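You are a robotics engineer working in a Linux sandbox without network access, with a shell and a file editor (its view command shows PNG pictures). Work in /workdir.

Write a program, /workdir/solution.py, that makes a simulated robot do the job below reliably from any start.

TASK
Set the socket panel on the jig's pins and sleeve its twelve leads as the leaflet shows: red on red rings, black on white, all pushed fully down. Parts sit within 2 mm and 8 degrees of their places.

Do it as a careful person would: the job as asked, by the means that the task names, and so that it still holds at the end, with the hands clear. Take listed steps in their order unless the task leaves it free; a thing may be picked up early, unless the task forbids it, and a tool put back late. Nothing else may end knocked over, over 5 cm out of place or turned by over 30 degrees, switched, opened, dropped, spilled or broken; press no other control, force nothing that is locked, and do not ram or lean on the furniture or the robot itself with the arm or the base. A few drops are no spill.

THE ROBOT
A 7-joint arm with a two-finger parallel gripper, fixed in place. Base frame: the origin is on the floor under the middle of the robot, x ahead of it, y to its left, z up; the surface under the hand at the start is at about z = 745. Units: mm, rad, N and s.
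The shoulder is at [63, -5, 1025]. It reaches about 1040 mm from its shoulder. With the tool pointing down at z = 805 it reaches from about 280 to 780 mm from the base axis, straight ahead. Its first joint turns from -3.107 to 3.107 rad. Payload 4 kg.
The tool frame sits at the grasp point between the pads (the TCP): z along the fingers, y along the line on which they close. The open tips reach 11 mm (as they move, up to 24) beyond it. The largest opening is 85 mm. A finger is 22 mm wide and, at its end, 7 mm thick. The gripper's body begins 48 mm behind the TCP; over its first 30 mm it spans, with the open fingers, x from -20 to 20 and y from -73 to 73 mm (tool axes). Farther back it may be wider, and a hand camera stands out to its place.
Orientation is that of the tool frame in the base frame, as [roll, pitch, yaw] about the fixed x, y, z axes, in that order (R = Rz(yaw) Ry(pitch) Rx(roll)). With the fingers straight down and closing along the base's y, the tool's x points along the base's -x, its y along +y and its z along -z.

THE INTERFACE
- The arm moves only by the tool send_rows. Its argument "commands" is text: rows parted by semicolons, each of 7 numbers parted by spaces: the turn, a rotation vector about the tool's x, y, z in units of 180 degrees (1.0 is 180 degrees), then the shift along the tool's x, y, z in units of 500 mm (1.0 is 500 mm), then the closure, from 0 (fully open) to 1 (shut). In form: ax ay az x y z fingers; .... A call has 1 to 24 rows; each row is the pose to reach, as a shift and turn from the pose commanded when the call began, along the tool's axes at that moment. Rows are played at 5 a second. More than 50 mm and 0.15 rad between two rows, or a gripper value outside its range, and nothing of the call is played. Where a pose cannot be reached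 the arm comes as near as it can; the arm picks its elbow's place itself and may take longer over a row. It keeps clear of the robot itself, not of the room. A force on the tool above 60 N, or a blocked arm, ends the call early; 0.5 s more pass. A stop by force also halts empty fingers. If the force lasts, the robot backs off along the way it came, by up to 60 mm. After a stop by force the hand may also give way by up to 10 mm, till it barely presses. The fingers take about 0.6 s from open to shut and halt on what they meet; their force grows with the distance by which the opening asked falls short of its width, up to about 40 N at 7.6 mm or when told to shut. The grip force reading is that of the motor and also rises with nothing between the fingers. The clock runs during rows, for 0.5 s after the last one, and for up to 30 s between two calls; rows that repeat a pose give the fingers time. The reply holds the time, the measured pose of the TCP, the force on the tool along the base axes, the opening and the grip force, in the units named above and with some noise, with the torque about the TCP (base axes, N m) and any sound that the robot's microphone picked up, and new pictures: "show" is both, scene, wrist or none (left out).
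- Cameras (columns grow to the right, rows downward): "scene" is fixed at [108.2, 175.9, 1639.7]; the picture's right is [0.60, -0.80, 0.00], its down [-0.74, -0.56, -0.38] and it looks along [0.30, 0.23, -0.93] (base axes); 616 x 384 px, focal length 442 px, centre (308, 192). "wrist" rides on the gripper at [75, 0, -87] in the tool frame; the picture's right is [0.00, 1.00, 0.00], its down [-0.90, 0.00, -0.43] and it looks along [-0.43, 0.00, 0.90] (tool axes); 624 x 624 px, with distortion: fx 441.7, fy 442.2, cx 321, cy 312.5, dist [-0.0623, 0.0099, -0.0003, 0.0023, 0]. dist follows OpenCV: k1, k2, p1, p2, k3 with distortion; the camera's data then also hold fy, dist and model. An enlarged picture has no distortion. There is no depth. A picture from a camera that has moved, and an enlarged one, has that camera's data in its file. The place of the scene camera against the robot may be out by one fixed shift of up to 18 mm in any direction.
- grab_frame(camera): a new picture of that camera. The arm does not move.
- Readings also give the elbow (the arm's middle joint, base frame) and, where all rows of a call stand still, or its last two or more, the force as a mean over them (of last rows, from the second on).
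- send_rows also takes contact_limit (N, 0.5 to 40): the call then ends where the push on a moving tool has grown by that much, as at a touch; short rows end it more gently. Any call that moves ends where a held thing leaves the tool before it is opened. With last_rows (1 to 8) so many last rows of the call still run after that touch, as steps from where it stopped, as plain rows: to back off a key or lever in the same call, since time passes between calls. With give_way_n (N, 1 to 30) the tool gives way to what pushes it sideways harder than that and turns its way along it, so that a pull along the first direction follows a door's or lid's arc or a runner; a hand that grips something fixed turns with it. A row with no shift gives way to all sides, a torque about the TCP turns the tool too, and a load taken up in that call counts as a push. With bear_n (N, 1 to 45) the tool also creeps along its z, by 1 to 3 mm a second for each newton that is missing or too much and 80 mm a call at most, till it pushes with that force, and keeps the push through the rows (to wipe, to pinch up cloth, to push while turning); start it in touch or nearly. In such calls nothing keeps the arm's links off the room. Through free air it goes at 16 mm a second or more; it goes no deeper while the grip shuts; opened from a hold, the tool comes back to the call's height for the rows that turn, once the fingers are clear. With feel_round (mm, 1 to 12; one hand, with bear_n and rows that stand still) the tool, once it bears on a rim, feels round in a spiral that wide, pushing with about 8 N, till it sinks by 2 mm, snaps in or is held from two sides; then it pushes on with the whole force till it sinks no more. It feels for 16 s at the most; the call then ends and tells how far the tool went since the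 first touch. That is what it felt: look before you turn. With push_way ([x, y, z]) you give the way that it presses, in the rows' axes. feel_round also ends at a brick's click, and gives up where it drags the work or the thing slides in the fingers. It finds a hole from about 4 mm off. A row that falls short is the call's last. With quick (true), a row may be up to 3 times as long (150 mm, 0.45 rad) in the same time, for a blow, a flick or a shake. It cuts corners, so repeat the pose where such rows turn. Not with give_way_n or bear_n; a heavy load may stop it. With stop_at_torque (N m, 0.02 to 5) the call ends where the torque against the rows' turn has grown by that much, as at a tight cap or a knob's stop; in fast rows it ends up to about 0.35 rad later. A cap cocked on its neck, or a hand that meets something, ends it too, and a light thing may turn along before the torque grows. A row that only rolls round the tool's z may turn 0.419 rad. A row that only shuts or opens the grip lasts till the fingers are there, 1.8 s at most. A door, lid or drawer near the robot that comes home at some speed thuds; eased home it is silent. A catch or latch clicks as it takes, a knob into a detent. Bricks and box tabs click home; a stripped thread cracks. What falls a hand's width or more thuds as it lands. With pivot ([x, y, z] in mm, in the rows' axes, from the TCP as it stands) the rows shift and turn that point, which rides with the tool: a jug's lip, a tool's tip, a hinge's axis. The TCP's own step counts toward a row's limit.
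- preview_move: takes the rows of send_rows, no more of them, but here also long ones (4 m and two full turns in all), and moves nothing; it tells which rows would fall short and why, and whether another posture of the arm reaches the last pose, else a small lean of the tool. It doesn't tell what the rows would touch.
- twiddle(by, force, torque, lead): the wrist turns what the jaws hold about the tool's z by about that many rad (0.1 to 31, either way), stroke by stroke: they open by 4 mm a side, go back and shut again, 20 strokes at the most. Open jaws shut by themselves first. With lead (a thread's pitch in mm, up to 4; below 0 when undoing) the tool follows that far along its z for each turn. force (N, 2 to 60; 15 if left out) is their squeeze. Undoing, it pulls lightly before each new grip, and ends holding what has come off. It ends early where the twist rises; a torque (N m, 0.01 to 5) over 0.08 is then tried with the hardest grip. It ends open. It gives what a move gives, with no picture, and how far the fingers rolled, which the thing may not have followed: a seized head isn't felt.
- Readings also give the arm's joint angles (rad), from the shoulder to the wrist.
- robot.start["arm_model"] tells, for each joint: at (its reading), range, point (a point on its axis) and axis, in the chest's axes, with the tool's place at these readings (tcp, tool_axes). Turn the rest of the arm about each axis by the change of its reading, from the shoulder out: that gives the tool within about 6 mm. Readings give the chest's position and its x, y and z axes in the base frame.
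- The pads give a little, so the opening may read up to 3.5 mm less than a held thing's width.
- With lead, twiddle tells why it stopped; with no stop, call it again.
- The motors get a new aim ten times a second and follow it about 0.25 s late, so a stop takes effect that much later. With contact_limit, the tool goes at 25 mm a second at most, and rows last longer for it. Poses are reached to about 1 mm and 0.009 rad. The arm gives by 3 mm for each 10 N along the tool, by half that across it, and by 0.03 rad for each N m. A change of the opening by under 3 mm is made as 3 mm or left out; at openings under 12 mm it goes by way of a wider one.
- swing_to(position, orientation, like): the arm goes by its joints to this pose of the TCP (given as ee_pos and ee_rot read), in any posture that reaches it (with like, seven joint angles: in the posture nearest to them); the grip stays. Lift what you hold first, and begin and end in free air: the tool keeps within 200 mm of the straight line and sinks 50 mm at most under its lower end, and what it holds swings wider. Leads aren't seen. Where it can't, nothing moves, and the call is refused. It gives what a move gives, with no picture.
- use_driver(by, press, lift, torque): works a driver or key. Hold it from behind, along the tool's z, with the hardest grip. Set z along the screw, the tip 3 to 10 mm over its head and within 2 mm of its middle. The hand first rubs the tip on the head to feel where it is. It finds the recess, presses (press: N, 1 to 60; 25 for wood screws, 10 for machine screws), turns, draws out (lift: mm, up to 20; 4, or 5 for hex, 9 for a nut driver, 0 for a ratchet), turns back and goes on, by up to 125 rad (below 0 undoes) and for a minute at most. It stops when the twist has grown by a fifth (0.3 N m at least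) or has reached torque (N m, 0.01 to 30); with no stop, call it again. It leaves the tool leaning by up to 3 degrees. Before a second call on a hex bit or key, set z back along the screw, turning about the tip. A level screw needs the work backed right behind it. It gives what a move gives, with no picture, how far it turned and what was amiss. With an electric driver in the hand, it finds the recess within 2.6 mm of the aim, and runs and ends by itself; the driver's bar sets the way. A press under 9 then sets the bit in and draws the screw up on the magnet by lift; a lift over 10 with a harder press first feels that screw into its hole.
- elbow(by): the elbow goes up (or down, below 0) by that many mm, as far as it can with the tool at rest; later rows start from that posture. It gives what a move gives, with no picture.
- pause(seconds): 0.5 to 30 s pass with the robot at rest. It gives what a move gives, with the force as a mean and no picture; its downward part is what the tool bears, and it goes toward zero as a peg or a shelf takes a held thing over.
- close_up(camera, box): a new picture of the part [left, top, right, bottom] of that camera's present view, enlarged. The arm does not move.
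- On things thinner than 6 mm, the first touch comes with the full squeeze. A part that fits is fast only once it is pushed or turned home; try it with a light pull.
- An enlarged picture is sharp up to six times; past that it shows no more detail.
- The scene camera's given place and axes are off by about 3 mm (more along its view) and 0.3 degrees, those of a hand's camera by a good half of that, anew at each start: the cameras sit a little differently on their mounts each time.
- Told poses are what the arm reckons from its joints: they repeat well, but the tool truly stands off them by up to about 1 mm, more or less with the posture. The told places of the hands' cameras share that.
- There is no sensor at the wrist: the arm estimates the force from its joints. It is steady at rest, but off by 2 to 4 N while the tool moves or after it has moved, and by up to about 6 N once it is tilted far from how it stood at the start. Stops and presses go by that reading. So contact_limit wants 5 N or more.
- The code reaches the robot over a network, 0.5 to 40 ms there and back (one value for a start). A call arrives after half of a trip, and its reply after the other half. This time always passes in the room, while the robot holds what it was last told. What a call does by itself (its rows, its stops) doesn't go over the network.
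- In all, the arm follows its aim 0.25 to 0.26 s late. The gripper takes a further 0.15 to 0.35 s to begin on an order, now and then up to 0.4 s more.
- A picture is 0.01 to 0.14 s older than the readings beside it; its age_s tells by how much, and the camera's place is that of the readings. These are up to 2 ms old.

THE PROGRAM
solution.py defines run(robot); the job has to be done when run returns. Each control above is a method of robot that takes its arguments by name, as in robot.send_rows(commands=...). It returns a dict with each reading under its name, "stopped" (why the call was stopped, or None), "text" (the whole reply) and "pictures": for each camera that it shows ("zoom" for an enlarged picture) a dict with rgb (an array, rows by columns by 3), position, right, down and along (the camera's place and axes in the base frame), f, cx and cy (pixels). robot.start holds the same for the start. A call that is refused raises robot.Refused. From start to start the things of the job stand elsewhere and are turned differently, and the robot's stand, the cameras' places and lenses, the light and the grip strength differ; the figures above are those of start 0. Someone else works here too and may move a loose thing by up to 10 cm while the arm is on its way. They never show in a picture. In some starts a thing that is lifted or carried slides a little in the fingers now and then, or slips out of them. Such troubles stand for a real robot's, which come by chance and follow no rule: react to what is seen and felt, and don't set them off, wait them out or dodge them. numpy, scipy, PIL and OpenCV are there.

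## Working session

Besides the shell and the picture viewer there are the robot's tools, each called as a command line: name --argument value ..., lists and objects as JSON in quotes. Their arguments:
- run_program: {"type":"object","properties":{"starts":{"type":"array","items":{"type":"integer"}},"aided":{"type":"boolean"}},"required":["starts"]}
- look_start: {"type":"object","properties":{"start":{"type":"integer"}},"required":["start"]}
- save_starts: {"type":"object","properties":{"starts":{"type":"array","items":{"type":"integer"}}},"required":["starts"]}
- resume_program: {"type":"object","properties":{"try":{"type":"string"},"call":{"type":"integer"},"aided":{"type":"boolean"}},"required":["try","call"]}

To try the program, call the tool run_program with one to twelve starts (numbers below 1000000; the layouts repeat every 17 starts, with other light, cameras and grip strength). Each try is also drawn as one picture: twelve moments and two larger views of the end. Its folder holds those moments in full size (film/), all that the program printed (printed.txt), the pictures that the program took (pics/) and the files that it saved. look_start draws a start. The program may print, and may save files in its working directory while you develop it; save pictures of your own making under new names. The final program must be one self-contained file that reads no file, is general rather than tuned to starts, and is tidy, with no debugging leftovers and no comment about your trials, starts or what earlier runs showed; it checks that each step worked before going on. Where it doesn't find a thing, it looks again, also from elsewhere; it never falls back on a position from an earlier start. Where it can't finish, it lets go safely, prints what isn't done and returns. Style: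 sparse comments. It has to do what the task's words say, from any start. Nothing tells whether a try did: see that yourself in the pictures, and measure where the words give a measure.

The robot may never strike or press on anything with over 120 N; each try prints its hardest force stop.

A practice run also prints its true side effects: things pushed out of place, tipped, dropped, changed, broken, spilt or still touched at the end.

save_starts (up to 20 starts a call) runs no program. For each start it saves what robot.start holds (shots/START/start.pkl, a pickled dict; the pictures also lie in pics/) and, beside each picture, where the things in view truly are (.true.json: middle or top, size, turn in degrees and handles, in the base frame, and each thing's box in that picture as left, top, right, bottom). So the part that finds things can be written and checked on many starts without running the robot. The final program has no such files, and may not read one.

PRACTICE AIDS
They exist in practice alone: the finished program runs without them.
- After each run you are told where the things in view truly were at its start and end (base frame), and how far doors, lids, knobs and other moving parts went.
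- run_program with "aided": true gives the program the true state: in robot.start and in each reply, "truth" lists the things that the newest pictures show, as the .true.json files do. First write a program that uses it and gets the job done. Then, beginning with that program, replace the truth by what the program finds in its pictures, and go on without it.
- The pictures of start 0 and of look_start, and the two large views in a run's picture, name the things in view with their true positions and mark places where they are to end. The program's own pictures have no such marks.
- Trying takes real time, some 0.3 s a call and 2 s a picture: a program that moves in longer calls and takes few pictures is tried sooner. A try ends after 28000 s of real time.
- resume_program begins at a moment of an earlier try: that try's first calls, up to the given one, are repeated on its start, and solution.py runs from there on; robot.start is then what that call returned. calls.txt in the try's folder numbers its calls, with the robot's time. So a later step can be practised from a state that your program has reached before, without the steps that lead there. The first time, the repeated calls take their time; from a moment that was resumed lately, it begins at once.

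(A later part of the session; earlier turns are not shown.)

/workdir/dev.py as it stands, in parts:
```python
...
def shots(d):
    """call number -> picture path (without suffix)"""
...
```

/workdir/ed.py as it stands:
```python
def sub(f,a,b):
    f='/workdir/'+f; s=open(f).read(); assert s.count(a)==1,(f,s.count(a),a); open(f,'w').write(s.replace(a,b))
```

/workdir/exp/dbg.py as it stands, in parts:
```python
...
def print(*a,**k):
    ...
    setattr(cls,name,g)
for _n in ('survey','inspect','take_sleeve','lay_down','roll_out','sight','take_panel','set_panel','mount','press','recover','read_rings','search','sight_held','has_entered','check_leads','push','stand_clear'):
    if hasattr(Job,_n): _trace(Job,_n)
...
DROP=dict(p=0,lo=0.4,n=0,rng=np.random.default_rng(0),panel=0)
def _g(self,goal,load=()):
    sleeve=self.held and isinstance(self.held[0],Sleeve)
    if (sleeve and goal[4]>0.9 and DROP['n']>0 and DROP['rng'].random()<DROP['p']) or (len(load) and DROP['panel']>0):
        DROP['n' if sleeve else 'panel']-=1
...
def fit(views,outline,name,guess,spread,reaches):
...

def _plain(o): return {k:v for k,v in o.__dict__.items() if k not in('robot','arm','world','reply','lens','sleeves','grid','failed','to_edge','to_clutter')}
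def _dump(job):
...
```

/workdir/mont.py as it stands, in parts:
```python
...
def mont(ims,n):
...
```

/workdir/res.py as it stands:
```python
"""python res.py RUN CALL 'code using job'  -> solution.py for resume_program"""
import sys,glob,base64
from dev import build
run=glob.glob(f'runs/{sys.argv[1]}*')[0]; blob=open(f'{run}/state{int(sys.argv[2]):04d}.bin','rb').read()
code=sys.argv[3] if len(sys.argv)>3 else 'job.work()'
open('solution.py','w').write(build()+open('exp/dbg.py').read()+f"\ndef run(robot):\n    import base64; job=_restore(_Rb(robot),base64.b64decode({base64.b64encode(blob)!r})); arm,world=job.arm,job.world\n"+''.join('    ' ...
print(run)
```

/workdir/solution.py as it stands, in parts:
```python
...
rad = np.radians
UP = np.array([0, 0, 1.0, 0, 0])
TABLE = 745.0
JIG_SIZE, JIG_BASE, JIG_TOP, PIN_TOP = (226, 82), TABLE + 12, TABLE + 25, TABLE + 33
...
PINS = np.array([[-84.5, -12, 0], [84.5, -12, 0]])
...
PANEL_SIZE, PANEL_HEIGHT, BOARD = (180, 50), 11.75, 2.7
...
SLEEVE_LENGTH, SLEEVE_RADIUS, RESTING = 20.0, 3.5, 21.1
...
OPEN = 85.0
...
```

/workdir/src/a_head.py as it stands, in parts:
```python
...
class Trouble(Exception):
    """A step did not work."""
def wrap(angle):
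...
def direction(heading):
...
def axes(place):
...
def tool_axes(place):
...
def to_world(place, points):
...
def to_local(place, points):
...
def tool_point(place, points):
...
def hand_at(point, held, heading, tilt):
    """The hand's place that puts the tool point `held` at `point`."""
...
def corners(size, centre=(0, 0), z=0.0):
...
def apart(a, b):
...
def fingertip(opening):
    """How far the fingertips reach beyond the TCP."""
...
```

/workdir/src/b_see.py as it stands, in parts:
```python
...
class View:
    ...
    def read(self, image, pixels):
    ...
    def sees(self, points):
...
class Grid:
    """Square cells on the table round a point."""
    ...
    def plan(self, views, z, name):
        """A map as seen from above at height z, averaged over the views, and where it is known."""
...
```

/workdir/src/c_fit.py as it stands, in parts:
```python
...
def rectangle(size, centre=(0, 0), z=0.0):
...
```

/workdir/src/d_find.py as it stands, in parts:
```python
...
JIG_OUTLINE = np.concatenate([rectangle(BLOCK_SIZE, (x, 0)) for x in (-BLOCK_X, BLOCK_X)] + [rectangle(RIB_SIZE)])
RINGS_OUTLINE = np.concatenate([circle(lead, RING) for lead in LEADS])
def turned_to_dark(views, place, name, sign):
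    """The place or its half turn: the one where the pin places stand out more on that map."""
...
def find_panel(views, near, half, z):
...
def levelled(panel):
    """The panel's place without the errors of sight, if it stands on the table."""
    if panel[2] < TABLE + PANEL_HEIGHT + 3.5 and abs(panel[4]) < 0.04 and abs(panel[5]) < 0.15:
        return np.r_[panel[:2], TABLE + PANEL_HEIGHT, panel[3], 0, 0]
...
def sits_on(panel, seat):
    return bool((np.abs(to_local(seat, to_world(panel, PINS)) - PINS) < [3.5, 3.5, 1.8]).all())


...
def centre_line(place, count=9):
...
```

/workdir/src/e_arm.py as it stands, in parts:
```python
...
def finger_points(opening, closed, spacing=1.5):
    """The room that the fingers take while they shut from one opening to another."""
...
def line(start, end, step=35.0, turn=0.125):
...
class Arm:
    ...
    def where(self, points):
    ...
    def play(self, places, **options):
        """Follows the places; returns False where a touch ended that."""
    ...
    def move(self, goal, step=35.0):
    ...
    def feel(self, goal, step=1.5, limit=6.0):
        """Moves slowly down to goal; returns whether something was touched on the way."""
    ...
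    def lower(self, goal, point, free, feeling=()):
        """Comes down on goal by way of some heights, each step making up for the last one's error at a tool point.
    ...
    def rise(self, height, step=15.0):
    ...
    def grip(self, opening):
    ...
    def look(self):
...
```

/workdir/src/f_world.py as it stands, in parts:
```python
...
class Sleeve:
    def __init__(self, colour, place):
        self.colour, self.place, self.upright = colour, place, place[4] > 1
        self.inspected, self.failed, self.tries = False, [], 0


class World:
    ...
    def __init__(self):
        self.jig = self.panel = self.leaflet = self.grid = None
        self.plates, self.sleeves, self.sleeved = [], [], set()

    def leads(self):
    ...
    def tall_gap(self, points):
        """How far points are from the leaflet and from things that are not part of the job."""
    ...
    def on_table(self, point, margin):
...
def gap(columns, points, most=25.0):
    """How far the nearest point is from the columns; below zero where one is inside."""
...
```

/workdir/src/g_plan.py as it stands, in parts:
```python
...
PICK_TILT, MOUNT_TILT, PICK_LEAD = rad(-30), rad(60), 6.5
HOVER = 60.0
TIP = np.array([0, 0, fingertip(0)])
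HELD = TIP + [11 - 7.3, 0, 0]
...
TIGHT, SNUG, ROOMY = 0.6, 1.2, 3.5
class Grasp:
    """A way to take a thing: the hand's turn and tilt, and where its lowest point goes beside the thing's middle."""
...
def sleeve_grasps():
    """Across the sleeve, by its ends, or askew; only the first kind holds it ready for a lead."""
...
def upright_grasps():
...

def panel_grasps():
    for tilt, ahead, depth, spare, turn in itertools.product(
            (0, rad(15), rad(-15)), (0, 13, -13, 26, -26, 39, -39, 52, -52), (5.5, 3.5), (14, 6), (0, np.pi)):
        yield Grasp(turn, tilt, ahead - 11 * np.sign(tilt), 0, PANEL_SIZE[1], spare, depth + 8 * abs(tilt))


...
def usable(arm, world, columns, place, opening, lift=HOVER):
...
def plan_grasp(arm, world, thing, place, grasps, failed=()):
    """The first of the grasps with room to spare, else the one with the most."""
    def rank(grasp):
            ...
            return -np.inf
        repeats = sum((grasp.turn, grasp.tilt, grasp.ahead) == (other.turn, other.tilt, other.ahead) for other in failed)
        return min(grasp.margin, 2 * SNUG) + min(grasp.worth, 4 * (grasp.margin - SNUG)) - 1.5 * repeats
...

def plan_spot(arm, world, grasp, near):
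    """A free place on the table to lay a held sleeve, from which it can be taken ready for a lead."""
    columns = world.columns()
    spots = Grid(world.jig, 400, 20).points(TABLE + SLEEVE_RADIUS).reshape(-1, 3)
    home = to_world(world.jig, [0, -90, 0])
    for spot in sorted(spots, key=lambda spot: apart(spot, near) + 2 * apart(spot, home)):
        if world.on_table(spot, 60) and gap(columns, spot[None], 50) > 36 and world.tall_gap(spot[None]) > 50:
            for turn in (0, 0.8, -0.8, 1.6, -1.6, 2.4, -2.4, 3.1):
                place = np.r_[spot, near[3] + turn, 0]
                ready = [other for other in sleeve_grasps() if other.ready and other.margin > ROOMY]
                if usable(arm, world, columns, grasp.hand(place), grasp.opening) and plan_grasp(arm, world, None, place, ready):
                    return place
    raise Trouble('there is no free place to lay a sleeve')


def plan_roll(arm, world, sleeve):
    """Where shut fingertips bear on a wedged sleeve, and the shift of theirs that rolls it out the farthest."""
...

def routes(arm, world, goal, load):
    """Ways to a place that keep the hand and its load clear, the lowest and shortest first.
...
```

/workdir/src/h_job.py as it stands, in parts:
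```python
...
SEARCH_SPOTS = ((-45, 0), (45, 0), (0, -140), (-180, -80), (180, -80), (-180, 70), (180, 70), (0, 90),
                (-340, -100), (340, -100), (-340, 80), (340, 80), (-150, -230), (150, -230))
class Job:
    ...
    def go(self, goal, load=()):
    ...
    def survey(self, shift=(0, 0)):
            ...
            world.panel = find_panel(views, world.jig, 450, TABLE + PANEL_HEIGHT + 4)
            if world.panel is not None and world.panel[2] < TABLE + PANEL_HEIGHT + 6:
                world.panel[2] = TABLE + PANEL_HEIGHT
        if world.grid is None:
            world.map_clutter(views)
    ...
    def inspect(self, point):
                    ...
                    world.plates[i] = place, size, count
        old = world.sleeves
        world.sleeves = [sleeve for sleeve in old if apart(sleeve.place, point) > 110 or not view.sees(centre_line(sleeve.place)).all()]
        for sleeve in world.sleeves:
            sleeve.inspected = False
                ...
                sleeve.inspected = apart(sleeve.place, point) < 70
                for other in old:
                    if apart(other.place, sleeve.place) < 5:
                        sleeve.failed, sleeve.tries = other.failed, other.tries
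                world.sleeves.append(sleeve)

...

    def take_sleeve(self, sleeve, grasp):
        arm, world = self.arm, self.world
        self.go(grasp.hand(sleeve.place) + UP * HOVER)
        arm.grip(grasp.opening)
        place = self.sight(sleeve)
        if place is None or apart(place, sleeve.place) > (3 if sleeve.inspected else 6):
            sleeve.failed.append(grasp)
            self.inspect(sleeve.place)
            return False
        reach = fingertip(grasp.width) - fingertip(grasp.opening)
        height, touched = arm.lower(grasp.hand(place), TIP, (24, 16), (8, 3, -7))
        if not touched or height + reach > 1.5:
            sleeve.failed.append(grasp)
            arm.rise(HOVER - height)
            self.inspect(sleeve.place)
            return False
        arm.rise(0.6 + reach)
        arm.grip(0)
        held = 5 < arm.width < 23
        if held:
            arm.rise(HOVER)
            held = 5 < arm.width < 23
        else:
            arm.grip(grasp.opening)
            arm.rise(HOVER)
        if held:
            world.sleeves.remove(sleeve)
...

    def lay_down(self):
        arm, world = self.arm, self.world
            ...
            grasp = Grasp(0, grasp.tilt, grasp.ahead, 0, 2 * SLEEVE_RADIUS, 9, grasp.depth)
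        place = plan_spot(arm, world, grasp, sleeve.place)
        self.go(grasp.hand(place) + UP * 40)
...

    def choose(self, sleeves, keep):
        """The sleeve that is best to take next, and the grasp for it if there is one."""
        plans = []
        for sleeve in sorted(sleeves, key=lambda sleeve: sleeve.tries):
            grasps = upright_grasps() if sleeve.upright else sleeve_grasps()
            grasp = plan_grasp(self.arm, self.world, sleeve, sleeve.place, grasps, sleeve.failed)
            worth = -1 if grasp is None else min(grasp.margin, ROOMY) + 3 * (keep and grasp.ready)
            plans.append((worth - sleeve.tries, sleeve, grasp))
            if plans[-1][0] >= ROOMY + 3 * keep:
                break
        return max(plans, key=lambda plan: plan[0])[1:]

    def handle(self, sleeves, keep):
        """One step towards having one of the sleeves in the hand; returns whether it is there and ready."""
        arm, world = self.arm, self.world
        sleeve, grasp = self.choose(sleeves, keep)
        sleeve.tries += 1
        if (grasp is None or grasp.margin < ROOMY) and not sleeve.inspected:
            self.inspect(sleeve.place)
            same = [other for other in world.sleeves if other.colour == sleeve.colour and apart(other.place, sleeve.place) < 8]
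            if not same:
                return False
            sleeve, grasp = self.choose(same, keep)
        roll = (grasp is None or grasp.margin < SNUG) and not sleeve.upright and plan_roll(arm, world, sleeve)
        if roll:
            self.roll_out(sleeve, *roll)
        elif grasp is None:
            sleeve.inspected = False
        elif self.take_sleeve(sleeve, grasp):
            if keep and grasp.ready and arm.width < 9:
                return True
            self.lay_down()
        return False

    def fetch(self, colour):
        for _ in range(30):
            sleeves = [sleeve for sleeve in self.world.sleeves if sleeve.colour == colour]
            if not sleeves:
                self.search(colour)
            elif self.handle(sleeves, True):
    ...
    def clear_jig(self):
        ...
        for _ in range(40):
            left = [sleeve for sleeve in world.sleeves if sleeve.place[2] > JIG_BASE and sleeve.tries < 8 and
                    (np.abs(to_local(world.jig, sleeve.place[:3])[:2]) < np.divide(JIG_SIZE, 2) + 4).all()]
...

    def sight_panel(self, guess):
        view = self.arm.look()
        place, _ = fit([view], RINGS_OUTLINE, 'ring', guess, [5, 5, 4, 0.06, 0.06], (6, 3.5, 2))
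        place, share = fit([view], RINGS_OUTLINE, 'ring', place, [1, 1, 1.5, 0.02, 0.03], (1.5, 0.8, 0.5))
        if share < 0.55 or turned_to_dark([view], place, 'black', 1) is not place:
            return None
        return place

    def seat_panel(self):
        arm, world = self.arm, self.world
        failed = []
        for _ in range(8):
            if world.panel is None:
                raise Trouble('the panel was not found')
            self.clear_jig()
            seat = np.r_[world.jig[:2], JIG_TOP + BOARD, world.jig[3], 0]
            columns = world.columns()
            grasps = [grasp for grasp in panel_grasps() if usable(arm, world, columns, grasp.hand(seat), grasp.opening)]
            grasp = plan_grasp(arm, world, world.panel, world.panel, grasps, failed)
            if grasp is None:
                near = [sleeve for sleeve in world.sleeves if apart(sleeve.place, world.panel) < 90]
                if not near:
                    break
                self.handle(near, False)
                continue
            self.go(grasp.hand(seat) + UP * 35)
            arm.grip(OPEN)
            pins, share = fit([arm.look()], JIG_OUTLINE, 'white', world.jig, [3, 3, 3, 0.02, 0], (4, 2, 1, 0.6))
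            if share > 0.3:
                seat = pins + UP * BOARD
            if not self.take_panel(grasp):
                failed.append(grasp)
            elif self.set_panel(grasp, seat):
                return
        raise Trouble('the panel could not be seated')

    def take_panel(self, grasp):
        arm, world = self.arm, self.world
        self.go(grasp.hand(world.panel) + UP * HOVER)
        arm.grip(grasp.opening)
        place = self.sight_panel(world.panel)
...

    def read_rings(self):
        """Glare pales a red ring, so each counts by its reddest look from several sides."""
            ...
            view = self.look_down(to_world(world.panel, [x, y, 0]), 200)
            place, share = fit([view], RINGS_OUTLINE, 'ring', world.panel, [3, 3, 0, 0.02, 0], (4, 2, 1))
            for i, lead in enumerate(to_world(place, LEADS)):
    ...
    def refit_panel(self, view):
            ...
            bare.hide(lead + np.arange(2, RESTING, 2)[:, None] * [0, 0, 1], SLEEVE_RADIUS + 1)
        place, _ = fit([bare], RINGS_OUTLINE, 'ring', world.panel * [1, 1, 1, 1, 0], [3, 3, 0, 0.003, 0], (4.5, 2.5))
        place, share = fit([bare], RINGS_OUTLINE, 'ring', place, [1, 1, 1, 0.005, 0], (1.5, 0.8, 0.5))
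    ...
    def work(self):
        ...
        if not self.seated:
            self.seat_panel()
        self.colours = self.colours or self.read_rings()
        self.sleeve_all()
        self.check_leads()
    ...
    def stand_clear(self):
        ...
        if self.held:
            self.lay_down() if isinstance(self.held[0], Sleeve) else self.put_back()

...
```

```bash
cd /workdir && python - <<'E'
from ed import sub
sub('src/d_find.py','TABLE + PANEL_HEIGHT + 3.5 and abs(panel[4]) < 0.04','TABLE + PANEL_HEIGHT + 6 and abs(panel[4]) < 0.06')
sub('src/d_find.py','''    return bool((np.abs(to_local(seat, to_world(panel, PINS)) - PINS) < [3.5, 3.5, 1.8]).all())
''','''    return bool((np.abs(to_local(seat, to_world(panel, PINS)) - PINS) < [3.5, 3.5, 1.8]).all()) and abs(panel[5]) < 0.13
''')
sub('src/g_plan.py','''def panel_grasps():
    for tilt, ahead, depth, spare, turn in itertools.product(
            (0, rad(15), rad(-15)), (0, 13, -13, 26, -26, 39, -39, 52, -52), (5.5, 3.5), (14, 6), (0, np.pi)):
        yield Grasp(turn, tilt, ahead - 11 * np.sign(tilt), 0, PANEL_SIZE[1], spare, depth + 8 * abs(tilt))
''','''def panel_grasps(panel):
    sag = PANEL_SIZE[1] / 2 * abs(np.sin(panel[5]))
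    for share, tilt, ahead, depth, spare, turn in itertools.product(
            (1, 0.7, 0.4) if sag else (1,), (0, rad(15), rad(-15)), (0, 13, -13, 26, -26, 39, -39, 52, -52),
            (5.5, 3.5), (14, 6), (0, np.pi)):
        depth += share * sag + 8 * abs(tilt) - ahead * np.cos(turn) * np.sin(panel[4])
        yield Grasp(turn, tilt, ahead - 11 * np.sign(tilt), 0, PANEL_SIZE[1], spare, depth)


def panel_load(panel, grasp):
    """The held panel's lower outline in the tool's axes."""
    hand, outline = grasp.hand(panel), corners(PANEL_SIZE, z=-PANEL_HEIGHT)
    points = np.linspace(outline, np.roll(outline, 1, axis=0), 12).reshape(-1, 3)
    return (to_world(panel, points) - hand[:3]) @ tool_axes(hand)
''')
sub('src/g_plan.py','''def plan_spot(arm, world, grasp, near):
    """A free place on the table to lay a held sleeve, from which it can be taken ready for a lead."""
    columns = world.columns()
    spots = Grid(world.jig, 400, 20).points(TABLE + SLEEVE_RADIUS).reshape(-1, 3)
    home = to_world(world.jig, [0, -90, 0])
    for spot in sorted(spots, key=lambda spot: apart(spot, near) + 2 * apart(spot, home)):
        if world.on_table(spot, 60) and gap(columns, spot[None], 50) > 36 and world.tall_gap(spot[None]) > 50:
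            for turn in (0, 0.8, -0.8, 1.6, -1.6, 2.4, -2.4, 3.1):
                place = np.r_[spot, near[3] + turn, 0]
                ready = [other for other in sleeve_grasps() if other.ready and other.margin > ROOMY]
                if usable(arm, world, columns, grasp.hand(place), grasp.opening) and plan_grasp(arm, world, None, place, ready):
                    return place
    raise Trouble('there is no free place to lay a sleeve')
''','''def free_places(arm, world, grasp, near, z):
    """Places on the bare table where the hand can put a thing down, the handiest first."""
    columns, home = world.columns(), to_world(world.jig, [0, -90, 0])
    spots = Grid(world.jig, 400, 20).points(TABLE + 1).reshape(-1, 3)
    for spot in sorted(spots, key=lambda spot: apart(spot, near) + 2 * apart(spot, home)):
        if world.on_table(spot, 60) and gap(columns, spot[None], 50) > 36 and world.tall_gap(spot[None]) > 50:
            for turn in (0, 0.8, -0.8, 1.6, -1.6, 2.4, -2.4, 3.1):
                place = np.r_[spot[:2], z, near[3] + turn, 0]
                if usable(arm, world, columns, grasp.hand(place), grasp.opening):
                    yield place


def plan_sleeve_spot(arm, world, grasp, near):
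    """A place to lay a held sleeve, from which it can be taken ready for a lead."""
    for place in free_places(arm, world, grasp, near, TABLE + SLEEVE_RADIUS):
        if plan_grasp(arm, world, None, place, [other for other in sleeve_grasps() if other.ready and other.margin > ROOMY]):
            return place
    raise Trouble('there is no free place to lay a sleeve')


def plan_panel_spot(arm, world, grasp, near):
    columns = world.columns()
    under = np.array([[x, y, -PANEL_HEIGHT] for x in range(-90, 91, 10) for y in range(-40, 41, 10) if abs(x) < 30 or abs(y) < 35])
    for place in free_places(arm, world, grasp, near, TABLE + PANEL_HEIGHT):
        points = to_world(place, under)
        if gap(columns, points) > 8 and world.tall_gap(points) > 20 and all(world.on_table(point, 25) for point in points):
            return place
    raise Trouble('there is no free place to set the panel down')
''')
sub('src/h_job.py','plan_spot(','plan_sleeve_spot(')
sub('src/h_job.py','''            if world.panel is not None and world.panel[2] < TABLE + PANEL_HEIGHT + 6:
                world.panel[2] = TABLE + PANEL_HEIGHT
''','')
s=open('src/h_job.py').read()
a=s.index('    def sight_panel(self, guess):'); b=s.index('    def read_rings(self):')
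s=s[:a]+'''    def sight_panel(self, guess):
        view = self.arm.look()
        place, _ = fit([view], RINGS_OUTLINE, 'ring', np.r_[guess, 0][:6], [5, 5, 4, 0.06, 0.06, 0.08], (6, 3.5, 2))
        place, share = fit([view], RINGS_OUTLINE, 'ring', place, [1, 1, 1.5, 0.02, 0.03, 0.04], (1.5, 0.8, 0.5))
        if share < 0.55 or turned_to_dark([view], place, 'black', 1) is not place:
            return None
        return place

    def search_panel(self):
        """Looks from close by for a panel that the survey missed or saw askew."""
        world = self.world
        spots = [world.panel] * (world.panel is not None) + [to_world(world.jig, [x, y, 0]) for x, y in ((0, 0), *SEARCH_SPOTS[2:])]
        for spot in spots:
            with contextlib.suppress(Trouble):
                world.panel = find_panel([self.look_down(np.r_[spot[:2], TABLE], 270)], spot, 240, JIG_TOP)
                if world.panel is not None:
                    return self.inspect(world.panel)
        raise Trouble('the panel was not found')

    def seat_panel(self):
        arm, world = self.arm, self.world
        failed = []
        for _ in range(10):
            if world.panel is None or world.panel[2] > TABLE + PANEL_HEIGHT:
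                self.search_panel()
            askew = world.panel[2] > TABLE + PANEL_HEIGHT
            if not askew:
                self.clear_jig()
            seat = np.r_[world.jig[:2], JIG_TOP + BOARD, world.jig[3], 0]
            if sits_on(world.panel, seat):
                return
            columns = world.columns()
            grasps = [grasp for grasp in panel_grasps(world.panel)
                      if askew or usable(arm, world, columns, grasp.hand(seat), grasp.opening)]
            grasp = plan_grasp(arm, world, world.panel, world.panel, grasps, failed)
            if grasp is None:
                near = [sleeve for sleeve in world.sleeves if apart(sleeve.place, world.panel) < 90]
                if not near:
                    break
                self.handle(near, False)
                continue
            if not askew:
                self.go(grasp.hand(seat) + UP * 35)
                arm.grip(OPEN)
                pins, share = fit([arm.look()], JIG_OUTLINE, 'white', world.jig, [3, 3, 3, 0.02, 0], (4, 2, 1, 0.6))
                if share > 0.3:
                    seat = pins + UP * BOARD
            if not self.take_panel(grasp):
                failed.append(grasp)
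            elif askew:
                self.lay_panel()
                self.survey()
            elif self.set_panel(grasp, seat):
                return
        raise Trouble('the panel could not be seated')

    def take_panel(self, grasp):
        arm, world = self.arm, self.world
        self.go(grasp.hand(world.panel) + UP * HOVER)
        arm.grip(grasp.opening)
        place = self.sight_panel(world.panel)
        if place is None:
            self.survey()
            return False
        world.panel = place = levelled(place)
        height, touched = arm.lower(grasp.hand(place), TIP, (30, 16), (0,))
        if not touched or height < grasp.depth - 5.5:
            if touched:
                arm.rise(2.5)
            arm.grip(0)
            if 30 < arm.width < 55:
                self.held, world.panel = (place, grasp), None
                arm.rise(HOVER - 15, 10)
                return True
            arm.grip(grasp.opening)
        arm.rise(HOVER)
        self.inspect(place)
        return False

    def set_panel(self, grasp, seat):
        """Lowers the panel onto the pins, lets go, and returns whether it is then seen to sit on them."""
        arm, world = self.arm, self.world
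        self.go(grasp.hand(seat) + UP * 24, [panel_load(seat, grasp)])
        place = seat + UP * 24
        for nudge in ((0, 0), (0, 0), (1.2, 0), (-1.2, 0), (0, 1.2), (0, -1.2)):
            place = self.sight_panel(place)
            if place is None or abs(place[5]) > 0.12:
                raise Trouble('the panel is not seen level in the hand')
            point, turn = (place[:3] - arm.position) @ arm.axes, wrap(arm.place[3] - place[3])
            goal = hand_at(to_world(seat, [*nudge, 0]), point, seat[3] + turn, arm.place[4] - place[4] * np.cos(turn))
            height, touched = arm.lower(goal, point, (20, 14, 10.5), (-6,))
            if touched and 1.5 < height < 7.5:
                arm.feel(arm.aim - UP * (height + 8), 1.0, 12)
            place = self.sight_panel(np.r_[arm.where(point), seat[3:]])
            if place is not None and sits_on(place, seat):
                break
            arm.rise(24 - height, 6)
            place = seat + UP * 24
        else:
            raise Trouble('the panel does not go onto the pins')
        self.let_go(grasp.opening)
        arm.rise(35, 8)
        world.panel = self.sight_panel(seat)
        return world.panel is not None and sits_on(world.panel, seat)

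    def lay_panel(self):
        arm = self.arm
        taken, grasp = self.held
        hand = grasp.hand(plan_panel_spot(arm, self.world, grasp, taken))
        self.go(hand + UP * 50, [panel_load(taken, grasp)])
        arm.lower(hand, TIP, (35,), (-10,))
        self.let_go(grasp.opening + 8)
        arm.rise(HOVER, 10)

'''+s[b:]
open('src/h_job.py','w').write(s)
sub('src/h_job.py','world.panel * [1, 1, 1, 1, 0]','np.r_[world.panel[:4], 0]')
sub('src/h_job.py',"RINGS_OUTLINE, 'ring', world.panel, [3, 3, 0, 0.02, 0], (4, 2, 1))","RINGS_OUTLINE, 'ring', world.panel[:5], [3, 3, 0, 0.02, 0], (4, 2, 1))")
sub('src/h_job.py','''            self.seat_panel()
''','''            self.seat_panel()
            self.seated = True
''')
sub('src/h_job.py','self.put_back()','self.lay_panel()')
sub('exp/dbg.py',"'push','stand_clear')","'push','stand_clear','search_panel','lay_panel','sight_panel')")
sub('exp/dbg.py',"if (sleeve and goal[4]>0.9 and DROP['n']>0 and DROP['rng'].random()<DROP['p']) or (len(load) and DROP['panel']>0):","if (sleeve and goal[4]>0.9 and DROP['n']>0 and DROP['rng'].random()<DROP['p']) or (len(load) and DROP['panel']>0 and apart(goal,self.world.jig)<70):")
E
python res.py 037_start210 199 "DROP.update(panel=5,lo=.45)
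job.held=(np.r_[job.held[0],0],job.held[1]); _sa=job.sleeve_all
def stop(): raise KeyError('seated')
job.read_rings=stop
try: job.set_panel(job.held[1],np.r_[world.jig[:2],JIG_TOP+BOARD,world.jig[3],0])
except Trouble as t: print('Trouble',t)
N,bad,BAD=12,0,3
try:
$(sed 's/^/    /' exp/loop.txt)
except KeyError: print('RES seated')"; ls runs/037_start210/state*
```

```text
runs/037_start210
runs/037_start210/state0000.bin
runs/037_start210/state0003.bin
runs/037_start210/state0009.bin
runs/037_start210/state0012.bin
runs/037_start210/state0025.bin
runs/037_start210/state0032.bin
runs/037_start210/state0046.bin
runs/037_start210/state0053.bin
runs/037_start210/state0069.bin
runs/037_start210/state0082.bin
runs/037_start210/state0089.bin
runs/037_start210/state0094.bin
runs/037_start210/state0109.bin
runs/037_start210/state0124.bin
runs/037_start210/state0141.bin
runs/037_start210/state0154.bin
runs/037_start210/state0161.bin
runs/037_start210/state0169.bin
runs/037_start210/state0184.bin
runs/037_start210/state0190.bin
runs/037_start210/state0199.bin
runs/037_start210/state0210.bin
runs/037_start210/state0217.bin
runs/037_start210/state0230.bin
```

resume_program --try "037_start210" --call 199

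```text
start 210: the program crashed; ended at 370 s after 0 calls; force stops 0; side effects: sl panel is still touched; picture: runs/042_start210/film.png
truly, at the start (base frame, mm): twelve-up socket panel middle [384.0, 446.0, 763.0], turned -42.0 degrees; long black sleeve middle [256.0, 503.0, 749.0], turned -6.0 degrees; long black sleeve middle [474.0, 460.0, 749.0], turned -170.0 degrees; long black sleeve middle [547.0, 273.0, 749.0], turned 174.0 degrees; long black sleeve middle [360.0, 375.0, 749.0], turned 25.0 degrees; long black sleeve middle [483.0, 508.0, 761.0], turned -59.0 degrees; long black sleeve middle [367.0, 563.0, 759.0], turned 70.0 degrees; long black sleeve middle [523.0, 476.0, 761.0], turned 90.0 degrees; long black sleeve middle [570.0, 425.0, 760.0], turned 171.0 degrees; long red sleeve middle [518.0, 315.0, 749.0], turned -141.0 degrees; long red sleeve middle [545.0, 348.0, 749.0], turned 62.0 degrees; long red sleeve middle [695.0, 390.0, 749.0], turned -97.0 degrees; long red sleeve middle [572.0, 480.0, 761.0], turned -110.0 degrees
truly, at the end (base frame, mm): twelve-up socket panel middle [312.0, 514.0, 822.0], turned -42.0 degrees; long black sleeve middle [256.0, 503.0, 749.0], turned -6.0 degrees; long black sleeve middle [474.0, 460.0, 749.0], turned -170.0 degrees; long black sleeve middle [547.0, 273.0, 749.0], turned 174.0 degrees; long black sleeve middle [360.0, 375.0, 749.0], turned 25.0 degrees; long black sleeve middle [472.0, 641.0, 748.0], turned -155.0 degrees; long black sleeve middle [367.0, 563.0, 759.0], turned 70.0 degrees; long black sleeve middle [671.0, 463.0, 748.0], turned -9.0 degrees; long red sleeve middle [545.0, 348.0, 749.0], turned 62.0 degrees; long red sleeve middle [695.0,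 390.0, 749.0], turned -97.0 degrees; leaflet middle [602.0, 736.0, 878.0], turned -64.0 degrees
Traceback (most recent call last):
  File "solution.py", line 1745, in run
    try: job.set_panel(job.held[1],np.r_[world.jig[:2],JIG_TOP+BOARD,world.jig[3],0])
         ~~~~~~~~~~~~~^^^^^^^^^^^^^^^^^^^^^^^^^^^^^^^^^^^^^^^^^^^^^^^^^^^^^^^^^^^^^^^
  File "solution.py", line 1663, in g
    if isinstance(self,Job) and (_D[0]==0 or name in('take_panel','set_panel')): _dump(self)
                                                                                 ~~~~~^^^^^^
  File "solution.py", line 1723, in _dump
    import zlib; open(f'state{_CALLS[0]:04d}.bin','wb').write(zlib.compress(pickle.dumps(d)))
                                                                            ~~~~~~~~~~~~^^^
AttributeError: Can't get local object 'run.<locals>.stop'
```

```bash
cd /workdir && cat > exp/pdrop.txt <<'E'
job.held=(np.r_[job.held[0],0][:6],job.held[1])
def stop(self): raise KeyError('seated')
Job.read_rings=stop
try: job.set_panel(job.held[1],np.r_[world.jig[:2],JIG_TOP+BOARD,world.jig[3],0])
except Trouble as t: print('Trouble',t)
bad=0
try:
    for _ in range(14):
        try:
            job.stand_clear(); job.work(); break
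        except Trouble as t:
            print(f'Trouble: {t}')
            if 'test drop' not in str(t): bad+=1
            if bad>=3: break
except KeyError: print('RES seated')
E
python res.py 037_start210 199 "DROP.update(panel=5,lo=.45)
$(cat exp/pdrop.txt)"
```

```text
runs/037_start210
```

resume_program --try "037_start210" --call 199

```text
start 210: the program ran to its end; ended at 2358 s after 1160 calls; force stops 0; side effects: none; picture: runs/043_start210/film.png
truly, at the start (base frame, mm): twelve-up socket panel middle [384.0, 446.0, 763.0], turned -42.0 degrees; long black sleeve middle [256.0, 503.0, 749.0], turned -6.0 degrees; long black sleeve middle [474.0, 460.0, 749.0], turned -170.0 degrees; long black sleeve middle [547.0, 273.0, 749.0], turned 174.0 degrees; long black sleeve middle [360.0, 375.0, 749.0], turned 25.0 degrees; long black sleeve middle [483.0, 508.0, 761.0], turned -59.0 degrees; long black sleeve middle [367.0, 563.0, 759.0], turned 70.0 degrees; long black sleeve middle [523.0, 476.0, 761.0], turned 90.0 degrees; long black sleeve middle [570.0, 425.0, 760.0], turned 171.0 degrees; long red sleeve middle [518.0, 315.0, 749.0], turned -141.0 degrees; long red sleeve middle [545.0, 348.0, 749.0], turned 62.0 degrees; long red sleeve middle [695.0, 390.0, 749.0], turned -97.0 degrees; long red sleeve middle [572.0, 480.0, 761.0], turned -110.0 degrees
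truly, at the end (base frame, mm): twelve-up socket panel middle [469.0, 441.0, 763.0], turned -46.0 degrees; long black sleeve middle [256.0, 503.0, 749.0], turned -6.0 degrees; long black sleeve middle [480.0, 465.0, 748.0], turned -136.0 degrees; long black sleeve middle [360.0, 375.0, 749.0], turned 25.0 degrees; long black sleeve middle [472.0, 641.0, 748.0], turned -155.0 degrees; long black sleeve middle [367.0, 563.0, 759.0], turned 70.0 degrees; long black sleeve middle [671.0, 463.0, 748.0], turned -9.0 degrees; long red sleeve middle [545.0, 348.0, 749.0], turned 62.0 degrees; long red sleeve middle [695.0, 390.0, 749.0], turned -97.0 degrees; long red sleeve middle [473.0, 343.0, 748.0], turned 75.0 degrees; leaflet middle [602.0, 736.0, 878.0], turned -64.0 degrees
RES drop at [-26. -21.  45.] 6 7
Trouble test drop
Trouble: the panel could not be seated
Trouble: the jig could not be cleared
Trouble: the jig could not be cleared
```

```bash
cd /workdir && grep -v "fit[0-9]" runs/043_start210/trace.txt | head -50 | cut -c1-170; python -c "
from dev import *
s=shots('runs/043_start210'); print(list(s.items())[:3],len(s))"; ls runs/043_start210/pics | head -30
```

```text
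[0s #199] set_panel G(turn180 t0 a0 s0 o64 m5.0) [531.39, 482.83, 772.7, 5.5, 0.0]
RES drop at [-26. -21.  45.] 6 7
Trouble test drop
[374s #202] stand_clear
[375s #203] survey
[386s #213] inspect [531.33, 483.0, 770.0, 5.5, 0.0]
[400s #216] take_sleeve black[477.1, 473.8, 760.5, 2.3] G(turn90 t0 a0 s0 o29.0 m3.9)
 [410s #220] sight black[477.1, 473.8, 760.5, 2.3]
 [410s #221] inspect [477.11, 473.83, 760.5, 2.33, 0.0]
  take_sleeve -> False w 85.0
[420s #226] inspect [531.66, 483.15, 770.0, 5.5, 0.0]
[423s #229] inspect [498.11, 368.34, 748.5, 2.33, 0.0]
   q [0.66, 0.53, -0.04, 1.94, 0.09, 0.24, -0.08] planned [1.22, 0.65, 0.77, 1.93, -1.13, 0.5, 1.01]
[431s #232] take_sleeve black[498.9, 369.1, 748.5, 2.3] G(turn90 t0 a9 s1.3 o25.5 m1.4)
 [442s #236] sight black[498.9, 369.1, 748.5, 2.3]
 [442s #237] inspect [498.87, 369.1, 748.5, 2.33, 0.0]
    q [0.65, 0.53, -0.06, 1.93, 0.1, 0.25, -0.09] planned [1.22, 0.65, 0.76, 1.93, -1.13, 0.5, 1.0]
  take_sleeve -> False w 85.0
[452s #242] inspect [531.52, 483.61, 770.0, 5.5, 0.0]
[455s #245] take_sleeve black[463.3, 488.1, 760.5, 2.4] G(turn90 t0 a0 s0 o29.0 m4.3)
 [465s #249] sight black[463.3, 488.1, 760.5, 2.4]
 [465s #250] inspect [463.35, 488.15, 760.5, 2.36, 0.0]
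  take_sleeve -> False w 85.0
[475s #255] inspect [531.54, 483.13, 770.0, 5.5, 0.0]
[478s #258] take_sleeve black[483.5, 467.4, 760.2, 2.4] G(turn0 t0 a-7 s0 o12.5 m1.5)
 [487s #261] sight black[483.5, 467.4, 760.2, 2.4]
 [487s #262] inspect [483.46, 467.42, 760.25, 2.35, 0.0]
  take_sleeve -> False w 84.7
[494s #266] inspect [531.53, 483.14, 770.0, 5.5, 0.0]
[497s #269] inspect [498.75, 369.09, 748.5, 2.32, 0.0]
   q [0.66, 0.53, -0.04, 1.93, 0.06, 0.24, -0.05] planned [1.22, 0.65, 0.76, 1.93, -1.13, 0.5, 1.01]
[505s #272] take_sleeve black[499.0, 368.7, 748.5, 2.4] G(turn270 t0 a-9 s0 o25.5 m1.5)
 [510s #275] sight black[499.0, 368.7, 748.5, 2.4]
 [510s #276] inspect [498.98, 368.75, 748.5, 2.35, 0.0]
    q [0.67, 0.53, -0.03, 1.93, 0.04, 0.24, -0.03] planned [1.22, 0.65, 0.76, 1.93, -1.13, 0.5, 1.01]
  take_sleeve -> False w 85.0
[514s #280] inspect [531.53, 483.43, 770.0, 5.5, 0.0]
[517s #283] inspect [498.66, 368.84, 748.5, 2.34, 0.0]
   q [0.67, 0.53, -0.03, 1.94, 0.05, 0.23, -0.04] planned [1.22, 0.65, 0.76, 1.93, -1.13, 0.5, 1.01]
[523s #286] take_sleeve black[498.8, 368.5, 748.5, 2.4] G(turn90 t0 a9 s0 o25.5 m1.5)
 [534s #290] sight black[498.8, 368.5, 748.5, 2.4]
 [534s #291] inspect [498.77, 368.53, 748.5, 2.37, 0.0]
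    q [0.67, 0.53, -0.04, 1.93, 0.06, 0.24, -0.05] planned [1.22, 0.65, 0.76, 1.93, -1.13, 0.5, 1.01]
  take_sleeve -> False w 85.0
[543s #296] inspect [531.63, 482.84, 770.0, 5.5, 0.0]
[546s #299] take_sleeve black[465.3, 486.4, 760.5, 2.4] G(turn90 t0 a0 s0 o29.0 m4.2)
 [558s #303] sight black[465.3, 486.4, 760.5, 2.4]
 [558s #304] inspect [465.3, 486.43, 760.5, 2.35, 0.0]
  take_sleeve -> False w 85.0
[568s #309] inspect [531.57, 482.98, 770.0, 5.5, 0.0]
[(3, 'runs/043_start210/pics/245_wrist'), (5, 'runs/043_start210/pics/248_wrist'), (7, 'runs/043_start210/pics/251_wrist')] 297
1000_zoom.json
1000_zoom.png
1004_wrist.json
1004_wrist.png
1007_wrist.json
1007_wrist.png
1012_zoom.json
1012_zoom.png
1018_wrist.json
1018_wrist.png
1021_wrist.json
1021_wrist.png
1026_zoom.json
1026_zoom.png
1031_wrist.json
1031_wrist.png
1034_wrist.json
1034_wrist.png
1038_zoom.json
1038_zoom.png
1042_wrist.json
1042_wrist.png
1045_wrist.json
1045_wrist.png
1049_zoom.json
1049_zoom.png
1053_wrist.json
1053_wrist.png
1056_wrist.json
1056_wrist.png
```

```bash
cd /workdir && python -c "
from dev import *
s=shots('runs/043_start210'); print(list(s.items())[:6])
cv2.imwrite('/tmp/o.png',mont([cv2.imread(s[c]+'.png') for c in list(s)[3:5]],2))"
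```

```text
[(3, 'runs/043_start210/pics/245_wrist'), (5, 'runs/043_start210/pics/248_wrist'), (7, 'runs/043_start210/pics/251_wrist'), (9, 'runs/043_start210/pics/255_wrist'), (12, 'runs/043_start210/pics/266_wrist'), (17, 'runs/043_start210/pics/260_zoom')]
```

View /tmp/o.png

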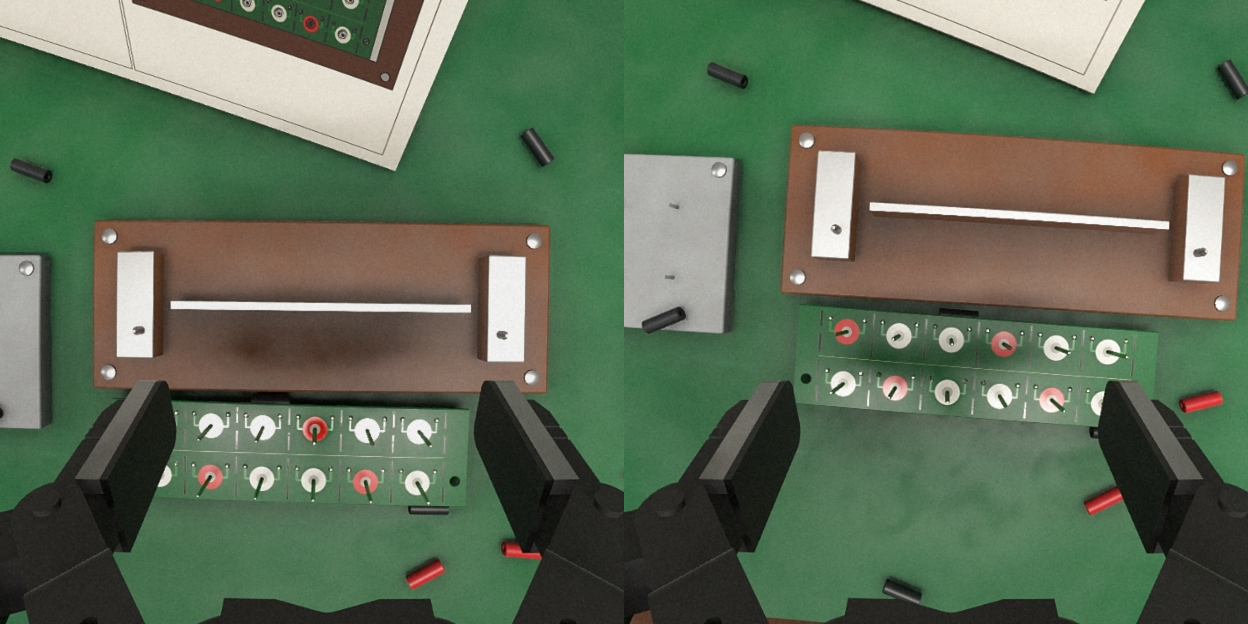

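```bash
cd /workdir && python - <<'E'
from ed import sub
sub('src/f_world.py','''        self.colour, self.place, self.upright = colour, place, place[4] > 1
        self.inspected, self.failed, self.tries = False, [], 0
''','''        self.colour, self.place, self.upright, self.inspected = colour, place, place[4] > 1, False
''')
sub('src/f_world.py','''        self.plates, self.sleeves, self.sleeved = [], [], set()
''','''        self.plates, self.sleeves, self.sleeved, self.failures = [], [], set(), []

    def tries(self, sleeve):
        """The grasps that failed near a sleeve, and None for each other try that did not get it."""
        return [grasp for place, grasp in self.failures if apart(place, sleeve.place) < 12]
''')
sub('src/g_plan.py','''for other in failed)''','''for other in failed if other)''')
sub('src/g_plan.py','''def routes(arm''','''def plan_shove(arm, world):
    """Where the parted fingers stand beside a row of leads, and their shift that slides the panel into the open."""
    panel, columns = world.panel, world.columns(without=world.panel)
    outline = to_world(panel, rectangle(PANEL_SIZE, z=-PANEL_HEIGHT)[:, 0])
    options = []
    for side, turn in itertools.product((1, -1), (np.pi / 2, -np.pi / 2)):
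        hand = hand_at(to_world(panel, [0, -28 * side, 8]), [0, 0, fingertip(SHOVE_OPENING)], panel[3] + turn, 0)
        shift = np.r_[33 * side * direction(panel[3] + np.pi / 2), 0, 0]
        room = min(gap(columns[columns[:, 4] > 20], outline + shift[:3], 60), world.tall_gap(outline + shift[:3]))
        if (room > 0 and gap(columns, tool_point(hand, finger_points(SHOVE_OPENING, SHOVE_OPENING))) > 1
                and all(usable(arm, world, columns, place, SHOVE_OPENING) for place in (hand, hand + shift))):
            options.append((room, hand, shift))
    if not options:
        raise Trouble('the panel cannot be got at')
    return max(options, key=lambda option: option[0])[1:]


def routes(arm''')
sub('src/g_plan.py','HOVER = 60.0\n','HOVER, SHOVE_OPENING = 60.0, 71\n')
sub('src/h_job.py','''        old = world.sleeves
        world.sleeves = [sleeve for sleeve in old if apart(sleeve.place, point) > 110 or not view.sees(centre_line(sleeve.place)).all()]
''','''        world.sleeves = [sleeve for sleeve in world.sleeves
                         if apart(sleeve.place, point) > 110 or not view.sees(centre_line(sleeve.place)).all()]
''')
sub('src/h_job.py','''                for other in old:
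                    if apart(other.place, sleeve.place) < 5:
                        sleeve.failed, sleeve.tries = other.failed, other.tries
''','')
s=open('src/h_job.py').read()
a=s.index('    def take_sleeve(self'); b=s.index('    def lay_down(self):')
s=s[:a]+'''    def take_sleeve(self, sleeve, grasp):
        arm = self.arm
        self.go(grasp.hand(sleeve.place) + UP * HOVER)
        arm.grip(grasp.opening)
        place = self.sight(sleeve)
        if place is None or apart(place, sleeve.place) > (3 if sleeve.inspected else 6):
            return False
        reach = fingertip(grasp.width) - fingertip(grasp.opening)
        height, touched = arm.lower(grasp.hand(place), TIP, (24, 16), (8, 3, -7))
        if not touched or height + reach > 1.5:
            arm.rise(HOVER - height)
            return False
        arm.rise(0.6 + reach)
        arm.grip(0)
        if not 5 < arm.width < 23:
            arm.grip(grasp.opening)
            arm.rise(HOVER)
            return False
        self.held = sleeve, grasp
        self.world.sleeves.remove(sleeve)
        arm.rise(HOVER)
        if arm.width < 5:
            raise Trouble('a sleeve slipped out of the fingers')
        return True

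'''+s[b:]
a=s.index('    def choose(self'); b=s.index('    def fetch(self')
s=s[:a]+'''    def choose(self, sleeves, keep):
        """The sleeve that is best to take next, and the grasp for it if there is one."""
        world, plans = self.world, []
        for sleeve in sorted(sleeves, key=lambda sleeve: len(world.tries(sleeve))):
            grasps = upright_grasps() if sleeve.upright else sleeve_grasps()
            grasp = plan_grasp(self.arm, world, sleeve, sleeve.place, grasps, world.tries(sleeve))
            worth = -1 if grasp is None else min(grasp.margin, ROOMY) + 3 * (keep and grasp.ready)
            plans.append((worth - len(world.tries(sleeve)), sleeve, grasp))
            if plans[-1][0] >= ROOMY + 3 * keep:
                break
        return max(plans, key=lambda plan: plan[0])[1:]

    def handle(self, sleeves, keep):
        """One step towards having one of the sleeves in the hand; returns whether it is there and ready."""
        arm, world = self.arm, self.world
        sleeve, grasp = self.choose(sleeves, keep)
        world.failures.append((sleeve.place, None))
        if (grasp is None or grasp.margin < ROOMY) and not sleeve.inspected:
            self.inspect(sleeve.place)
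            same = [other for other in world.sleeves if other.colour == sleeve.colour and apart(other.place, sleeve.place) < 8]
            if not same:
                return False
            sleeve, grasp = self.choose(same, keep)
        roll = (grasp is None or grasp.margin < SNUG) and not sleeve.upright and plan_roll(arm, world, sleeve)
        if roll:
            self.roll_out(sleeve, *roll)
        elif grasp is None:
            sleeve.inspected = False
        elif self.take_sleeve(sleeve, grasp):
            world.failures = [failure for failure in world.failures if apart(failure[0], sleeve.place) > 12]
            if keep and grasp.ready and arm.width < 9:
                return True
            self.lay_down()
        else:
            world.failures[-1] = sleeve.place, grasp
            self.inspect(sleeve.place)
        return False

'''+s[b:]
open('src/h_job.py','w').write(s)
sub('src/h_job.py','sleeve.tries < 8 and','len(world.tries(sleeve)) < 8 and')
sub('src/h_job.py','''                near = [sleeve for sleeve in world.sleeves if apart(sleeve.place, world.panel) < 90]
                if not near:
                    break
                self.handle(near, False)
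                continue
''','''                self.free_panel()
                continue
''')
sub('src/h_job.py','''    def take_panel(self, grasp):''','''    def free_panel(self):
        """Takes a sleeve out of the fingers' way, or slides the panel away from what it stands against."""
        arm, world = self.arm, self.world
        near = [sleeve for sleeve in world.sleeves if apart(sleeve.place, world.panel) < 90 and len(world.tries(sleeve)) < 3]
        bare = copy.copy(world)
        bare.sleeves = []
        if near and plan_grasp(arm, bare, world.panel, world.panel, panel_grasps(world.panel)):
            return self.handle(near, False)
        self.go(plan_shove(arm, world)[0] + UP * HOVER)
        arm.grip(SHOVE_OPENING)
        place = self.sight_panel(world.panel)
        if place is not None:
            world.panel = levelled(place)
            hand, shift = plan_shove(arm, world)
            self.go(hand + UP * 30)
            if not arm.lower(hand, TIP, (22,), (0,))[1]:
                arm.play(line(arm.aim, arm.aim + shift, 3), contact_limit=12)
                arm.move(arm.aim - 0.1 * shift)
            arm.rise(HOVER, 10)
        self.survey()

    def take_panel(self, grasp):''')
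sub('exp/dbg.py',"'search_panel',","'search_panel','free_panel',")
sub('exp/dbg.py',"'grid','failed',","'grid','failed','failures',")
E
python res.py 037_start210 199 "DROP.update(panel=5,lo=.45)
$(cat exp/pdrop.txt)"
```

```text
runs/037_start210
```

resume_program --try "037_start210" --call 199

```text
start 210: the program ran to its end; ended at 739 s after 243 calls; force stops 0; side effects: none; picture: runs/044_start210/film.png
truly, at the start (base frame, mm): twelve-up socket panel middle [384.0, 446.0, 763.0], turned -42.0 degrees; long black sleeve middle [256.0, 503.0, 749.0], turned -6.0 degrees; long black sleeve middle [474.0, 460.0, 749.0], turned -170.0 degrees; long black sleeve middle [547.0, 273.0, 749.0], turned 174.0 degrees; long black sleeve middle [360.0, 375.0, 749.0], turned 25.0 degrees; long black sleeve middle [483.0, 508.0, 761.0], turned -59.0 degrees; long black sleeve middle [367.0, 563.0, 759.0], turned 70.0 degrees; long black sleeve middle [523.0, 476.0, 761.0], turned 90.0 degrees; long black sleeve middle [570.0, 425.0, 760.0], turned 171.0 degrees; long red sleeve middle [518.0, 315.0, 749.0], turned -141.0 degrees; long red sleeve middle [545.0, 348.0, 749.0], turned 62.0 degrees; long red sleeve middle [695.0, 390.0, 749.0], turned -97.0 degrees; long red sleeve middle [572.0, 480.0, 761.0], turned -110.0 degrees
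truly, at the end (base frame, mm): twelve-up socket panel middle [470.0, 418.0, 765.0], turned -39.0 degrees; long black sleeve middle [256.0, 503.0, 749.0], turned -6.0 degrees; long black sleeve middle [481.0, 463.0, 748.0], turned 31.0 degrees; long black sleeve middle [547.0, 273.0, 749.0], turned 174.0 degrees; long black sleeve middle [360.0, 375.0, 749.0], turned 25.0 degrees; long black sleeve middle [472.0, 641.0, 748.0], turned -155.0 degrees; long black sleeve middle [367.0, 563.0, 759.0], turned 70.0 degrees; long black sleeve middle [488.0, 347.0, 748.0], turned 44.0 degrees; long black sleeve middle [671.0, 463.0, 748.0], turned -9.0 degrees; long red sleeve middle [518.0, 315.0, 749.0], turned -141.0 degrees; long red sleeve middle [545.0, 348.0, 749.0], turned 62.0 degrees; long red sleeve middle [695.0, 390.0, 749.0], turned -97.0 degrees; long red sleeve middle [473.0, 343.0, 748.0], turned 75.0 degrees
RES drop at [-26. -20.  44.] 6 7
Trouble test drop
RES drop at [-13. -54.  47.] 1 3
Trouble: test drop
RES drop at [-32. -54.  47.] 1 3
Trouble: test drop
Trouble: the panel was not found
Trouble: the panel was not found
Trouble: the panel was not found
```

```bash
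cd /workdir && grep -v "fit[0-9]\|  q \[" runs/044_start210/trace.txt | head -70 | cut -c1-150; python -c "
from dev import *
s=shots('runs/044_start210'); k=list(s)
cv2.imwrite('/tmp/o.png',mont([cv2.imread(s[c]+'.png') for c in (k[-13],k[-12])],2))"
```

```text
[0s #199] set_panel G(turn180 t0 a0 s0 o64 m5.0) [531.39, 482.83, 772.7, 5.5, 0.0]
RES drop at [-26. -20.  44.] 6 7
Trouble test drop
[374s #202] stand_clear
[375s #203] survey
[386s #213] search_panel
 [400s #216] inspect [471.61, 455.78, 764.14, 5.75, 0.0, 0.48]
[402s #219] free_panel
 [408s #222] sight_panel [471.61, 455.78, 764.14, 5.75, 0.0, 0.48]
   sight_panel -> [471.53, 456.35, 764.04, 5.75, 0.0, 0.48] w 71.0
 lower -> h -0.55 False off 0.13 -0.14 w 71.0
 [420s #230] survey
[430s #240] inspect [531.35, 482.98, 770.0, 5.5, 0.0]
[450s #246] take_panel G(turn0 t0 a0 s0 o56 m2.6)
 [453s #249] sight_panel [461.6, 439.13, 756.75, 5.75, 0.0, 0.0]
   sight_panel -> [461.23, 439.53, 757.7, 5.76, 0.0, 0.02] w 56.3
 lower -> h 0.50 False off -0.11 0.17 w 56.3
  take_panel -> True w 50.0
[463s #255] set_panel G(turn0 t0 a0 s0 o56 m2.6) [530.71, 483.4, 772.91, 5.5, 0.0]
RES drop at [-13. -54.  47.] 1 3
Trouble: test drop
[465s #258] stand_clear
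[467s #259] survey
[480s #270] inspect [531.37, 482.88, 770.0, 5.5, 0.0]
[500s #276] take_panel G(turn180 t0 a26 s0 o56 m2.6)
 [504s #279] sight_panel [470.73, 435.61, 756.75, 5.65, 0.0, 0.0]
   sight_panel -> [470.36, 435.98, 757.76, 5.65, 0.0, 0.03] w 56.3
 lower -> h 0.00 False off 0.07 0.96 w 56.3
  take_panel -> True w 50.0
[514s #285] set_panel G(turn180 t0 a26 s0 o56 m2.6) [531.34, 482.87, 772.88, 5.5, 0.0]
RES drop at [-32. -54.  47.] 1 3
Trouble: test drop
[516s #288] stand_clear
[518s #289] survey
[529s #299] search_panel
Trouble: the panel was not found
[592s #339] stand_clear
[593s #340] survey
[601s #349] search_panel
Trouble: the panel was not found
[666s #392] stand_clear
[668s #393] survey
[675s #402] search_panel
Trouble: the panel was not found
```

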